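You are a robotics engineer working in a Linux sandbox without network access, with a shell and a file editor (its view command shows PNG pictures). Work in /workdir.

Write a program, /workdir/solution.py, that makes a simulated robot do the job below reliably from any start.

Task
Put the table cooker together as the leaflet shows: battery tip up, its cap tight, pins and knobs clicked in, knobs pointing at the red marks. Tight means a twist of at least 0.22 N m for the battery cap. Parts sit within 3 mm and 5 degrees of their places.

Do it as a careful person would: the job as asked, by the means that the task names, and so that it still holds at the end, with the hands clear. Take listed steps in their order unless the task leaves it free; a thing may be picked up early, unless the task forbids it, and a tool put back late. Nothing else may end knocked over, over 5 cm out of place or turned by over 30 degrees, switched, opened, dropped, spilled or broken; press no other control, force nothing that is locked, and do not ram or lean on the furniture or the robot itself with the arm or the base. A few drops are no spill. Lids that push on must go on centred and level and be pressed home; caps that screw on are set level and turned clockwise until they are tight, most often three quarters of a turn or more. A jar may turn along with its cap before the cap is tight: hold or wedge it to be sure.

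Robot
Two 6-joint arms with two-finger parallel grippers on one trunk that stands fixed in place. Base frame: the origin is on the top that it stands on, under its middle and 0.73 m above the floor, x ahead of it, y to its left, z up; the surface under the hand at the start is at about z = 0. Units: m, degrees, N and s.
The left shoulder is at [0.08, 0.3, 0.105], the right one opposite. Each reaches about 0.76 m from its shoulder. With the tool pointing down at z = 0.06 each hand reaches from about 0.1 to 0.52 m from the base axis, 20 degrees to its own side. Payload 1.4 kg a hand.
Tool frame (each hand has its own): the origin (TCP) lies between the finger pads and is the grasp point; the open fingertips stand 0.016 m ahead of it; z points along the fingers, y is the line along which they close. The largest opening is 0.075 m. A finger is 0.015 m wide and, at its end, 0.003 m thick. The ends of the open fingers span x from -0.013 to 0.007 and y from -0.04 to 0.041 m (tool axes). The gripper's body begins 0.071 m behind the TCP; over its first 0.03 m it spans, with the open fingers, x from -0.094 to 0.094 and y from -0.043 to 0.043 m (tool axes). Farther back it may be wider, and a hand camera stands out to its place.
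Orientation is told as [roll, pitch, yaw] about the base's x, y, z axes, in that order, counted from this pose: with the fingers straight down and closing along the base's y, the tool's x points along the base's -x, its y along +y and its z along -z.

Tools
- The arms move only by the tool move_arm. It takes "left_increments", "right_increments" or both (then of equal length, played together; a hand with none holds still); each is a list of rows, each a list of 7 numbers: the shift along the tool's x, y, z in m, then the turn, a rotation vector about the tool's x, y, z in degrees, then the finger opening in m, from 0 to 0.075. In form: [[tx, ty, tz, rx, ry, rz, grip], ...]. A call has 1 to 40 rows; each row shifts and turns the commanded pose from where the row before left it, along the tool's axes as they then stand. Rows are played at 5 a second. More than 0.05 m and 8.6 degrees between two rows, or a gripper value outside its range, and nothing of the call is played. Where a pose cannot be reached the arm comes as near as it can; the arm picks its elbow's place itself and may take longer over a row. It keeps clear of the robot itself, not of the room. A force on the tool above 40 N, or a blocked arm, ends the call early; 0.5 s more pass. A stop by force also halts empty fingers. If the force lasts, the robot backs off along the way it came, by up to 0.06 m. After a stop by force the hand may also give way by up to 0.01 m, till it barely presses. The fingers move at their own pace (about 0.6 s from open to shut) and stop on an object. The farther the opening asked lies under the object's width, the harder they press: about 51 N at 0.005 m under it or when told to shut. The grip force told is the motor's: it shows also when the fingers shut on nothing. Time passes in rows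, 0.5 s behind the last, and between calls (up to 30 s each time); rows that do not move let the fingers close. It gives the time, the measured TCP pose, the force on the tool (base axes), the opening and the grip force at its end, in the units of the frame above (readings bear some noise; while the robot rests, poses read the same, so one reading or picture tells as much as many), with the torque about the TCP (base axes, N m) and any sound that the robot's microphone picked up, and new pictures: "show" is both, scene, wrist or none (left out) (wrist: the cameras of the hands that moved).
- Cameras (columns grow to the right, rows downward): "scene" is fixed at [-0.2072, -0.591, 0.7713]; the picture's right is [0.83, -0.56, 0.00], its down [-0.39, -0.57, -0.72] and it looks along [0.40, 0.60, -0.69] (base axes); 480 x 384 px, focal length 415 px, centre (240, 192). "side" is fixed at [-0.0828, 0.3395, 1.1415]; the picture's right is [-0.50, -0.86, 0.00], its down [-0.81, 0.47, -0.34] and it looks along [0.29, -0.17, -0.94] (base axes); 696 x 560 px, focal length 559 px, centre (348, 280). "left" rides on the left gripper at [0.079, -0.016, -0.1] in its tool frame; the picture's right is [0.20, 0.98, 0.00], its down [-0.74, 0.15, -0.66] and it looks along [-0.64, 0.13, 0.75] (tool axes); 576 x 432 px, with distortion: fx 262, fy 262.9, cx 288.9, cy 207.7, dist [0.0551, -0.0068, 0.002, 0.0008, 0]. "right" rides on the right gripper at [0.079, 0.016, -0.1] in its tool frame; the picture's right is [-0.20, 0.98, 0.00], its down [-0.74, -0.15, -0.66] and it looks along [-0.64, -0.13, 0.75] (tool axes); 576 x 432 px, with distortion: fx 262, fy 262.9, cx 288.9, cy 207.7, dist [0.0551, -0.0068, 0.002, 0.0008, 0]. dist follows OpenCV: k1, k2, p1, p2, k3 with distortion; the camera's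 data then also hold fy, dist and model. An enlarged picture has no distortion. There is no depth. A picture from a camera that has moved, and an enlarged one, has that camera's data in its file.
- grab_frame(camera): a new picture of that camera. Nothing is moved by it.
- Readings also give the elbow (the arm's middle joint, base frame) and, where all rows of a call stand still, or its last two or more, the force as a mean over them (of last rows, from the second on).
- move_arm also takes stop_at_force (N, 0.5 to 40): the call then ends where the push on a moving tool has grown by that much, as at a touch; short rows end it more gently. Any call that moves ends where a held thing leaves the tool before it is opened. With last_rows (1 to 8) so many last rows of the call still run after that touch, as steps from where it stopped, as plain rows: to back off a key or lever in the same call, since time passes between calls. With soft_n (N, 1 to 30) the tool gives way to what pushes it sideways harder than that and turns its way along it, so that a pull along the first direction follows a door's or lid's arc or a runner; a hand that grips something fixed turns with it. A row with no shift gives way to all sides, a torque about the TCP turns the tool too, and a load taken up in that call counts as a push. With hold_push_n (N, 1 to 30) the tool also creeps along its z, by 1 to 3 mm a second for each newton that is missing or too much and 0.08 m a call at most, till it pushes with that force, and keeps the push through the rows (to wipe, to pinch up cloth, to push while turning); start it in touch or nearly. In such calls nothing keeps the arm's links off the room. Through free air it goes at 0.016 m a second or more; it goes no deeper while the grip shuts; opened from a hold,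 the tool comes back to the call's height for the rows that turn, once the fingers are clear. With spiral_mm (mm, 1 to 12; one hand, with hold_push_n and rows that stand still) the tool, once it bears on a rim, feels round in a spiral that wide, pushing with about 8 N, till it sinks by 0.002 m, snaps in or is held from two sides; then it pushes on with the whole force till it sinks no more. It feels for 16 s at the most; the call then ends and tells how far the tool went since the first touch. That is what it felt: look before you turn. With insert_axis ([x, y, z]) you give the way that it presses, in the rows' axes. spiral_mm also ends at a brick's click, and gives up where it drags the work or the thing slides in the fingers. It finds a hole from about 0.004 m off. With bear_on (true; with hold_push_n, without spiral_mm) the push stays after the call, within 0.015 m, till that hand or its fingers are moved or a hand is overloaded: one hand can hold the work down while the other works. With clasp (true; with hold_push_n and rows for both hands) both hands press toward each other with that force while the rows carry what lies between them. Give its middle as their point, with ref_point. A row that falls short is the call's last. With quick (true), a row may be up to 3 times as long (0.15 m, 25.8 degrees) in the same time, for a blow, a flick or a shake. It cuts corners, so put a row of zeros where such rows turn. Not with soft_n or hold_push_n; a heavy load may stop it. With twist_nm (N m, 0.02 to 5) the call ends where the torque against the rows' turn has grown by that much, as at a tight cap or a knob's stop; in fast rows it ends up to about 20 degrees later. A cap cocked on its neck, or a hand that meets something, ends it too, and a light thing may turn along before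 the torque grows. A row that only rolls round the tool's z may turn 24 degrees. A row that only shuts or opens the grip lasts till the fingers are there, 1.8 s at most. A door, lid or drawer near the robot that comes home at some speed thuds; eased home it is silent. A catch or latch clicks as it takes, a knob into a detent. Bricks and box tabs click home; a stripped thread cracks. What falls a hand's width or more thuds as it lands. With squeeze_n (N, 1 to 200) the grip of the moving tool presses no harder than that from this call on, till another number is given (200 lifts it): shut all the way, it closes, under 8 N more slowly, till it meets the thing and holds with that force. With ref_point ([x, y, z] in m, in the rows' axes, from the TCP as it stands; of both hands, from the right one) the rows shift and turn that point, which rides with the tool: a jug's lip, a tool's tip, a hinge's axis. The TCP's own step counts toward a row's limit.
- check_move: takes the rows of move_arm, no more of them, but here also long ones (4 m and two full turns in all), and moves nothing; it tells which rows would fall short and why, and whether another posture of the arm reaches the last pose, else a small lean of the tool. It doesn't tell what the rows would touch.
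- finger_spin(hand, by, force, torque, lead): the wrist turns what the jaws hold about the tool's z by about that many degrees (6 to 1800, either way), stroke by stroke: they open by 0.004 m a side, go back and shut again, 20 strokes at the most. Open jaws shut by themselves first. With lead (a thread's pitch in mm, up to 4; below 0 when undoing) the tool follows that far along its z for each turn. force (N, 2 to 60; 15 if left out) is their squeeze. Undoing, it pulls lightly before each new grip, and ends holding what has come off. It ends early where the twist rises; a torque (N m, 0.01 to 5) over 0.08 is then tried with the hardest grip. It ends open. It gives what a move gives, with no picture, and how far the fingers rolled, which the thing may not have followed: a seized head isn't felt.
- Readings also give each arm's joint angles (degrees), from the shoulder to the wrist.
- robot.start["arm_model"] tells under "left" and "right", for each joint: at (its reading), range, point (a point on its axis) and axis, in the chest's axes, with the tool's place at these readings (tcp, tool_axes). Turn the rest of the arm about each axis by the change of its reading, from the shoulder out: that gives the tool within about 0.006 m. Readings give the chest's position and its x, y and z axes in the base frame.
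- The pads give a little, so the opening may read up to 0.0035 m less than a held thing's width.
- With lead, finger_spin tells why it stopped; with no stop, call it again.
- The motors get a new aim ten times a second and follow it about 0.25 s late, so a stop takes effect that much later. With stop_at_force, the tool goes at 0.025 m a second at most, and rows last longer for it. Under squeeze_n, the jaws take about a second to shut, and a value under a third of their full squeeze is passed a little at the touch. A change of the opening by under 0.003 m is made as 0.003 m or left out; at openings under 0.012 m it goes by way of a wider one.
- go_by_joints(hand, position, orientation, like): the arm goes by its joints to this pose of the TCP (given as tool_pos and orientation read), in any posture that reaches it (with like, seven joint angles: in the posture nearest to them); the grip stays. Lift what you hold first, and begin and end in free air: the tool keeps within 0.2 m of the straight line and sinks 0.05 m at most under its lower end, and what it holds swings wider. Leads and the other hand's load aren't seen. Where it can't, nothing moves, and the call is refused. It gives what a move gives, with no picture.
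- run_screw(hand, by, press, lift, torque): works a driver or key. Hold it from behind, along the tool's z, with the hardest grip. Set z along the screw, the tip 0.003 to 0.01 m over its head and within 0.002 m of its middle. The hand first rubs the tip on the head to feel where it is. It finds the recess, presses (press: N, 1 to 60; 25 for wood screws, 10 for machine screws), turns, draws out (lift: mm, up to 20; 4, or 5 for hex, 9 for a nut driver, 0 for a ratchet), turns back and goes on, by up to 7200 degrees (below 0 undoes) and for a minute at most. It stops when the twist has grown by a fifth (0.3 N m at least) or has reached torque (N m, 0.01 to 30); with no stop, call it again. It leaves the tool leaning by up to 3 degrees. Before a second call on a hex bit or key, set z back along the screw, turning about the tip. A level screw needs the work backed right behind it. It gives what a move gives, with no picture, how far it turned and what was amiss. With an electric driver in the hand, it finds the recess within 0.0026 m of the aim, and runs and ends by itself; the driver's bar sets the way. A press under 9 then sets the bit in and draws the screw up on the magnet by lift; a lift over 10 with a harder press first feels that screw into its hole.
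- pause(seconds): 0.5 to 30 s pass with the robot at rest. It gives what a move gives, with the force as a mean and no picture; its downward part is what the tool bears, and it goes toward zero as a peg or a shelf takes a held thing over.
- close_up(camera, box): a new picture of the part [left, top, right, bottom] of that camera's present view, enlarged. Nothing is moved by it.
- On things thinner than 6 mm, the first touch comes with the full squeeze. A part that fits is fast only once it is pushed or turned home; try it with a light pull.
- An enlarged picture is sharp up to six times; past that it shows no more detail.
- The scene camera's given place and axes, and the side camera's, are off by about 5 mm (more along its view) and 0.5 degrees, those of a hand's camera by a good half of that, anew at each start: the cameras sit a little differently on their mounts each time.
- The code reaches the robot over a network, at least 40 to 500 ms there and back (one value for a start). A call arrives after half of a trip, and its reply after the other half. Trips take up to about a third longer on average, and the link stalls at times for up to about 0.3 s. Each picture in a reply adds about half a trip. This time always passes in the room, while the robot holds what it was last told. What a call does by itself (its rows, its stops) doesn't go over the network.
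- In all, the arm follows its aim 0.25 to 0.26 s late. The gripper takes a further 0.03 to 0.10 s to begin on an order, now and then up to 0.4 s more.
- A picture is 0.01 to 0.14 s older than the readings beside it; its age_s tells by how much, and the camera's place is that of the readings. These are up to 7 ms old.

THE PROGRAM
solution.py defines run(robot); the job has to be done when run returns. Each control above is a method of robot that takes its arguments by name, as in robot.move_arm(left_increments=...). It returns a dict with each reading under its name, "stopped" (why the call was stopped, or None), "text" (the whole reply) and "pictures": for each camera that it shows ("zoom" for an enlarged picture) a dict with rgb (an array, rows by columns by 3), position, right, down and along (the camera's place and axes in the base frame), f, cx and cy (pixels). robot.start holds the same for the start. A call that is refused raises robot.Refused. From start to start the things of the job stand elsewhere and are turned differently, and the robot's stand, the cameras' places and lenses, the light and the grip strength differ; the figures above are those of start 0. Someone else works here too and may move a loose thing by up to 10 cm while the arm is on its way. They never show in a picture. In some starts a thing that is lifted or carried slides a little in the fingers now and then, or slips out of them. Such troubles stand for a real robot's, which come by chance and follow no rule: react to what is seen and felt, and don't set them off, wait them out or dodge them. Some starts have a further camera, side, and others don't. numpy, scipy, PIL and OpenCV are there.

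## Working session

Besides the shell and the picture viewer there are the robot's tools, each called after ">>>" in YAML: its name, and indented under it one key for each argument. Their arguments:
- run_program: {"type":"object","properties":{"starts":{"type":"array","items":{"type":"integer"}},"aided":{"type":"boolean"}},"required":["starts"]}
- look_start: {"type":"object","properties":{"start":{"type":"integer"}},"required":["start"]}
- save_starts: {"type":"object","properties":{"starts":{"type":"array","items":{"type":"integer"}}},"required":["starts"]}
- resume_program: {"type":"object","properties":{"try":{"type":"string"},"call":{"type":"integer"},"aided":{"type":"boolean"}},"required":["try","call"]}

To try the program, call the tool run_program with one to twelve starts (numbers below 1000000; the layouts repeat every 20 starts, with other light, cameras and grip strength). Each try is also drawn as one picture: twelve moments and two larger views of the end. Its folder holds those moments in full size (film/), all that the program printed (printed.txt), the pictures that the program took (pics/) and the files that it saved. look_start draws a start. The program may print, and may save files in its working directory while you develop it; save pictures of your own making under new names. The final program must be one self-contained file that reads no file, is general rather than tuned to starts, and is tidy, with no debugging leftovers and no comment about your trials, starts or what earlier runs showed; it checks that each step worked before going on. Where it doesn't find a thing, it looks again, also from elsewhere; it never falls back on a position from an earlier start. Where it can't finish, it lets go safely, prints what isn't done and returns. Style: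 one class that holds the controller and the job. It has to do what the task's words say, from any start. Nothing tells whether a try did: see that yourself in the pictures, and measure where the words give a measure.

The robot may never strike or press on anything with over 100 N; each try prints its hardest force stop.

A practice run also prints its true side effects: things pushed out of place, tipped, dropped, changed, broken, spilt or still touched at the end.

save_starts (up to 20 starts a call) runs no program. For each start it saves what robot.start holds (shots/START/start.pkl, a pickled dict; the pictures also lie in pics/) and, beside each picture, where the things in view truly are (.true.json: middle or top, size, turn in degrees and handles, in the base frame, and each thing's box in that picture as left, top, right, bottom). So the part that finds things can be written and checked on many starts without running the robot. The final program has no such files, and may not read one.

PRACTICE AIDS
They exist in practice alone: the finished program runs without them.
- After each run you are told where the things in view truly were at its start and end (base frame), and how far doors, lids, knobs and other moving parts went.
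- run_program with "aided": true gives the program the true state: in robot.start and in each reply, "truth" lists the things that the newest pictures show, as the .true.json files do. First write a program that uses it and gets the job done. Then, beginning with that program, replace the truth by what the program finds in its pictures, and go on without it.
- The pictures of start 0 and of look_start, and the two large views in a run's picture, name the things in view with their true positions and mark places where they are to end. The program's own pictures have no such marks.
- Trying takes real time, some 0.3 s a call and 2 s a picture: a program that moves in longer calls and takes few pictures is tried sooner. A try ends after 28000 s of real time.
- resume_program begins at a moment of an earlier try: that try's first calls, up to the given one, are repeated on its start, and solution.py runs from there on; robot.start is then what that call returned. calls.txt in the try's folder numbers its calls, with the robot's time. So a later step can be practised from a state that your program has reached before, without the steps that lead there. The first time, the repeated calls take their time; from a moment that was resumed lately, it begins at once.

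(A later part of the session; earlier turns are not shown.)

>>> run_program:
  starts: [55,56,57,58,59,60]

```text
start 55: the program ran to its end; ended at 937 s after 395 calls; force stops 0; side effects: none; picture: runs/018_start55/film.png
truly, at the start (base frame, m): table cooker middle [0.346, 0.136, 0.044], turned -91.0 degrees; drip pan middle [0.205, -0.121, 0.009], turned -70.0 degrees; burner head middle [0.505, 0.509, 0.01], turned -140.0 degrees; inner flame crown middle [0.512, -0.259, 0.011], turned 124.0 degrees; brass flame ring middle [0.348, 0.425, 0.006], turned -90.0 degrees; flame ring cover middle [0.378, 0.507, 0.006], turned 63.0 degrees; crown cover middle [0.459, -0.279, 0.007], turned 40.0 degrees; wind guard middle [0.527, -0.127, 0.011], turned -91.0 degrees; pot rest middle [0.393, 0.343, 0.032], turned -92.0 degrees; pot rest middle [0.355, 0.344, 0.032], turned -92.0 degrees; pot rest middle [0.317, 0.346, 0.032], turned -92.0 degrees; pot rest middle [0.279, 0.347, 0.032], turned -92.0 degrees; battery middle [0.486, -0.363, 0.031], turned -147.0 degrees; knob collar middle [0.159, -0.264, 0.004], turned -168.0 degrees; knob collar middle [0.255, -0.387, 0.004], turned -83.0 degrees; battery cap middle [0.364, -0.242, 0.009], turned -117.0 degrees
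truly, at the end (base frame, m): table cooker middle [0.346, 0.136, 0.044], turned -91.0 degrees; drip pan middle [0.205, -0.121, 0.009], turned -70.0 degrees; burner head middle [0.505, 0.509, 0.01], turned -140.0 degrees; inner flame crown middle [0.512, -0.259, 0.011], turned 124.0 degrees; brass flame ring middle [0.348, 0.425, 0.006], turned -90.0 degrees; flame ring cover middle [0.378, 0.507, 0.006], turned 63.0 degrees; crown cover middle [0.459, -0.279, 0.007], turned 40.0 degrees; wind guard middle [0.527, -0.127, 0.011], turned -91.0 degrees; pot rest middle [0.393, 0.343, 0.032], turned -92.0 degrees; pot rest middle [0.355, 0.344, 0.032], turned -92.0 degrees; pot rest middle [0.317, 0.346, 0.032], turned -92.0 degrees; pot rest middle [0.279, 0.347, 0.032], turned -92.0 degrees; battery middle [0.486, -0.363, 0.031], turned -147.0 degrees; knob collar middle [0.271, 0.042, 0.06], turned 50.0 degrees; knob collar middle [0.329, 0.041, 0.06], turned -45.0 degrees; spark plug middle [0.232, 0.533, 0.006], turned 0.0 degrees
done: [15, 16, 17, 18]

start 56: the program ran to its end; ended at 1324 s after 475 calls; force stops 0; side effects: ck cap is still touched; picture: runs/018_start56/film.png
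truly, at the start (base frame, m): table cooker middle [0.372, 0.34, 0.044], turned -89.0 degrees; drip pan middle [0.277, 0.102, 0.009], turned -89.0 degrees; burner head middle [0.078, 0.534, 0.01], turned 108.0 degrees; inner flame crown middle [0.655, 0.03, 0.011], turned 76.0 degrees; flame ring cover middle [0.47, 0.651, 0.006], turned -168.0 degrees; crown cover middle [0.568, -0.145, 0.007], turned -11.0 degrees; wind guard middle [0.491, 0.076, 0.011], turned -103.0 degrees; pot rest middle [0.445, 0.549, 0.032], turned -85.0 degrees; pot rest middle [0.407, 0.546, 0.032], turned -85.0 degrees; pot rest middle [0.369, 0.543, 0.032], turned -85.0 degrees; pot rest middle [0.331, 0.54, 0.032], turned -85.0 degrees; battery middle [0.378, -0.114, 0.031], turned 168.0 degrees; knob collar middle [0.116, -0.012, 0.004], turned -51.0 degrees; knob collar middle [0.028, -0.118, 0.004], turned 86.0 degrees; flame sensor middle [0.073, 0.616, 0.006], turned 43.0 degrees; battery cap middle [0.442, -0.067, 0.009], turned -103.0 degrees
truly, at the end (base frame, m): table cooker middle [0.372, 0.34, 0.044], turned -89.0 degrees; drip pan middle [0.277, 0.102, 0.009], turned -89.0 degrees; burner head middle [0.078, 0.534, 0.01], turned 108.0 degrees; inner flame crown middle [0.655, 0.03, 0.011], turned 76.0 degrees; brass flame ring middle [0.355, 0.698, 0.006], turned -171.0 degrees; flame ring cover middle [0.47, 0.651, 0.006], turned -168.0 degrees; crown cover middle [0.568, -0.145, 0.007], turned -11.0 degrees; wind guard middle [0.491, 0.076, 0.011], turned -103.0 degrees; pot rest middle [0.445, 0.549, 0.032], turned -85.0 degrees; pot rest middle [0.407, 0.546, 0.032], turned -85.0 degrees; pot rest middle [0.369, 0.543, 0.032], turned -85.0 degrees; battery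 middle [0.429, 0.245, 0.045], turned 162.0 degrees; knob collar middle [0.116, -0.012, 0.004], turned -51.0 degrees; knob collar middle [0.028, -0.118, 0.004], turned 86.0 degrees; flame sensor middle [0.073, 0.616, 0.006], turned 43.0 degrees; battery cap middle [0.429, 0.248, 0.075], turned -63.0 degrees
"/workdir/dev/dev_run.py", line 36, in call
    if time.time()-s.t0>s.limit: raise Quit('real time limit')
                                 ^^^^^^^^^^^^^^^^^^^^^^^^^^^^^
dev_run.Quit: real time limit

done: [13]

start 57: the program ran to its end; ended at 1197 s after 515 calls; force stops 0; side effects: ck spark is still touched; picture: runs/018_start57/film.png
truly, at the start (base frame, m): table cooker middle [0.299, 0.323, 0.044], turned -83.0 degrees; drip pan middle [0.229, 0.074, 0.009], turned 1.0 degrees; burner head middle [0.113, 0.419, 0.01], turned 3.0 degrees; inner flame crown middle [0.46, 0.172, 0.011], turned 153.0 degrees; brass flame ring middle [0.281, 0.686, 0.006], turned -103.0 degrees; flame ring cover middle [0.485, 0.699, 0.006], turned 50.0 degrees; crown cover middle [0.384, -0.069, 0.007], turned -21.0 degrees; wind guard middle [0.56, 0.047, 0.011], turned -172.0 degrees; pot rest middle [0.458, 0.536, 0.032], turned -100.0 degrees; pot rest middle [0.42, 0.542, 0.032], turned -100.0 degrees; pot rest middle [0.383, 0.548, 0.032], turned -100.0 degrees; pot rest middle [0.346, 0.554, 0.032], turned -100.0 degrees; battery middle [0.512, -0.16, 0.031], turned 58.0 degrees; knob collar middle [0.534, -0.083, 0.004], turned -156.0 degrees; knob collar middle [0.146, -0.07, 0.004], turned 94.0 degrees; spark plug middle [0.474, 0.263, 0.006], turned 169.0 degrees
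truly, at the end (base frame, m): table cooker middle [0.299, 0.323, 0.044], turned -83.0 degrees; drip pan middle [0.283, 0.362, 0.065], turned 46.0 degrees; burner head middle [0.113, 0.419, 0.01], turned 3.0 degrees; inner flame crown middle [0.46, 0.172, 0.011], turned 153.0 degrees; brass flame ring middle [0.281, 0.686, 0.006], turned -103.0 degrees; flame ring cover middle [0.485, 0.699, 0.006], turned 50.0 degrees; crown cover middle [0.384, -0.069, 0.007], turned -21.0 degrees; wind guard middle [0.56, 0.047, 0.011], turned -172.0 degrees; pot rest middle [0.458, 0.536, 0.032], turned -100.0 degrees; pot rest middle [0.42, 0.542, 0.032], turned -100.0 degrees; pot rest middle [0.383, 0.548, 0.032], turned -100.0 degrees; pot rest middle [0.346, 0.554, 0.032], turned -100.0 degrees; battery middle [0.512, -0.16, 0.031], turned 58.0 degrees; knob collar middle [0.534, -0.083, 0.004], turned -156.0 degrees; knob collar middle [0.146, -0.07, 0.004], turned 94.0 degrees; spark plug middle [0.259, 0.338, 0.091], turned 124.0 degrees
"/workdir/dev/dev_run.py", line 36, in call
    if time.time()-s.t0>s.limit: raise Quit('real time limit')
                                 ^^^^^^^^^^^^^^^^^^^^^^^^^^^^^
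dev_run.Quit: real time limit

done: [0, 1]

start 58: the program ran to its end; ended at 796 s after 411 calls; force stops 0; side effects: none; picture: runs/018_start58/film.png
truly, at the start (base frame, m): table cooker middle [0.344, 0.126, 0.044], turned -96.0 degrees; drip pan middle [0.306, -0.137, 0.009], turned -92.0 degrees; burner head middle [0.241, 0.5, 0.01], turned -117.0 degrees; inner flame crown middle [0.59, -0.296, 0.011], turned -33.0 degrees; brass flame ring middle [0.25, 0.413, 0.006], turned -84.0 degrees; flame ring cover middle [0.473, 0.489, 0.006], turned 122.0 degrees; crown cover middle [0.359, -0.377, 0.007], turned 143.0 degrees; wind guard middle [0.573, -0.147, 0.011], turned -2.0 degrees; pot rest middle [0.486, 0.339, 0.032], turned -88.0 degrees; pot rest middle [0.448, 0.338, 0.032], turned -88.0 degrees; pot rest middle [0.41, 0.337, 0.032], turned -88.0 degrees; pot rest middle [0.372, 0.336, 0.032], turned -88.0 degrees; battery middle [0.528, -0.361, 0.031], turned -103.0 degrees; knob collar middle [0.14, -0.061, 0.004], turned -177.0 degrees; knob collar middle [0.163, -0.294, 0.004], turned -109.0 degrees; spark plug middle [0.332, 0.489, 0.006], turned -82.0 degrees
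truly, at the end (base frame, m): table cooker middle [0.345, 0.126, 0.044], turned -96.0 degrees; drip pan middle [0.306, -0.137, 0.009], turned -92.0 degrees; burner head middle [0.241, 0.5, 0.01], turned -117.0 degrees; inner flame crown middle [0.59, -0.296, 0.011], turned -33.0 degrees; brass flame ring middle [0.25, 0.413, 0.006], turned -84.0 degrees; flame ring cover middle [0.473, 0.489, 0.006], turned 122.0 degrees; crown cover middle [0.359, -0.377, 0.007], turned 143.0 degrees; wind guard middle [0.573, -0.147, 0.011], turned -2.0 degrees; pot rest middle [0.486, 0.339, 0.032], turned -88.0 degrees; pot rest middle [0.448, 0.338, 0.032], turned -88.0 degrees; pot rest middle [0.41, 0.337, 0.032], turned -88.0 degrees; pot rest middle [0.372, 0.336, 0.032], turned -88.0 degrees; battery middle [0.389, 0.025, 0.045], turned -69.0 degrees; knob collar middle [0.14, -0.061, 0.004], turned -177.0 degrees; knob collar middle [0.163, -0.294, 0.004], turned -109.0 degrees; spark plug middle [0.332, 0.489, 0.006], turned -82.0 degrees
erical gradient, "
        "at least (edge_order + 1) elements are required.")
ValueError: Shape of array too small to calculate a numerical gradient, at least (edge_order + 1) elements are required.

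done: [13]

start 59: the program ran to its end; ended at 1482 s after 440 calls; force stops 0; side effects: none; picture: runs/018_start59/film.png
truly, at the start (base frame, m): table cooker middle [0.28, 0.162, 0.044], turned -90.0 degrees; drip pan middle [0.253, -0.081, 0.009], turned -92.0 degrees; burner head middle [0.296, 0.464, 0.01], turned 45.0 degrees; inner flame crown middle [0.124, -0.149, 0.011], turned -46.0 degrees; brass flame ring middle [0.186, 0.435, 0.006], turned 131.0 degrees; flame ring cover middle [0.192, 0.533, 0.006], turned -75.0 degrees; crown cover middle [0.561, -0.294, 0.007], turned -30.0 degrees; wind guard middle [0.592, -0.116, 0.011], turned 82.0 degrees; pot rest middle [0.468, 0.356, 0.032], turned -95.0 degrees; pot rest middle [0.43, 0.36, 0.032], turned -95.0 degrees; pot rest middle [0.392, 0.363, 0.032], turned -95.0 degrees; pot rest middle [0.354, 0.367, 0.032], turned -95.0 degrees; battery middle [0.374, -0.138, 0.031], turned 21.0 degrees; knob collar middle [0.477, -0.309, 0.004], turned 133.0 degrees; knob collar middle [0.345, -0.328, 0.004], turned 150.0 degrees; spark plug middle [0.438, 0.489, 0.006], turned 26.0 degrees
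truly, at the end (base frame, m): table cooker middle [0.279, 0.161, 0.044], turned -90.0 degrees; drip pan middle [0.253, -0.081, 0.009], turned -92.0 degrees; burner head middle [0.296, 0.464, 0.01], turned 45.0 degrees; inner flame crown middle [0.124, -0.149, 0.011], turned -46.0 degrees; brass flame ring middle [0.186, 0.435, 0.006], turned 131.0 degrees; flame ring cover middle [0.192, 0.533, 0.006], turned -75.0 degrees; crown cover middle [0.561, -0.294, 0.007], turned -30.0 degrees; wind guard middle [0.592, -0.116, 0.011], turned 82.0 degrees; pot rest middle [0.468, 0.356, 0.032], turned -95.0 degrees; pot rest middle [0.43, 0.36, 0.032], turned -95.0 degrees; pot rest middle [0.392, 0.363, 0.032], turned -95.0 degrees; pot rest middle [0.354, 0.367, 0.032], turned -95.0 degrees; battery middle [0.333, 0.065, 0.045], turned 60.0 degrees; knob collar middle [0.477, -0.309, 0.004], turned 133.0 degrees; knob collar middle [0.345, -0.328, 0.004], turned 150.0 degrees; spark plug middle [0.438, 0.489, 0.006], turned 26.0 degrees
"/workdir/dev/dev_run.py", line 36, in call
    if time.time()-s.t0>s.limit: raise Quit('real time limit')
                                 ^^^^^^^^^^^^^^^^^^^^^^^^^^^^^
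dev_run.Quit: real time limit

done: [13]

start 60: the program ran to its end; ended at 745 s after 371 calls; force stops 0; side effects: none; picture: runs/018_start60/film.png
truly, at the start (base frame, m): table cooker middle [0.268, 0.17, 0.044], turned -87.0 degrees; drip pan middle [0.201, -0.1, 0.009], turned -94.0 degrees; burner head middle [-0.035, 0.418, 0.01], turned 75.0 degrees; inner flame crown middle [0.168, -0.331, 0.011], turned -174.0 degrees; brass flame ring middle [0.281, 0.522, 0.006], turned 103.0 degrees; flame ring cover middle [0.459, 0.523, 0.006], turned 173.0 degrees; crown cover middle [-0.067, -0.226, 0.007], turned 153.0 degrees; wind guard middle [0.411, -0.06, 0.011], turned -89.0 degrees; pot rest middle [0.378, 0.418, 0.032], turned -82.0 degrees; pot rest middle [0.341, 0.413, 0.032], turned -82.0 degrees; pot rest middle [0.303, 0.407, 0.032], turned -82.0 degrees; pot rest middle [0.265, 0.402, 0.032], turned -82.0 degrees; battery middle [0.405, -0.284, 0.031], turned -100.0 degrees; knob collar middle [0.261, -0.238, 0.004], turned -21.0 degrees; knob collar middle [0.461, -0.214, 0.004], turned -124.0 degrees; spark plug middle [0.102, 0.552, 0.006], turned -106.0 degrees
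truly, at the end (base frame, m): table cooker middle [0.268, 0.17, 0.044], turned -87.0 degrees; drip pan middle [0.201, -0.1, 0.009], turned -94.0 degrees; burner head middle [0.254, 0.212, 0.071], turned 48.0 degrees; inner flame crown middle [0.168, -0.331, 0.011], turned -174.0 degrees; brass flame ring middle [0.254, 0.212, 0.083], turned 116.0 degrees; flame ring cover middle [0.253, 0.213, 0.09], turned 177.0 degrees; crown cover middle [-0.067, -0.226, 0.007], turned 153.0 degrees; wind guard middle [0.411, -0.06, 0.011], turned -89.0 degrees; pot rest middle [0.378, 0.418, 0.032], turned -82.0 degrees; pot rest middle [0.341, 0.413, 0.032], turned -82.0 degrees; pot rest middle [0.303, 0.407, 0.032], turned -82.0 degrees; pot rest middle [0.265, 0.402, 0.032], turned -82.0 degrees; battery middle [0.405, -0.284, 0.031], turned -100.0 degrees; knob collar middle [0.261, -0.238, 0.004], turned -21.0 degrees; knob collar middle [0.461, -0.214, 0.004], turned -124.0 degrees; spark plug middle [0.23, 0.184, 0.08], turned -150.0 degrees
done: [1, 2, 3, 4, 6]
```

```bash
cd /workdir; ls; ls runs | tail -8
```

```text
dev
pics
runs
shots
solution.py
start0
017_start53
017_start54
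018_start55
018_start56
018_start57
018_start58
018_start59
018_start60
```

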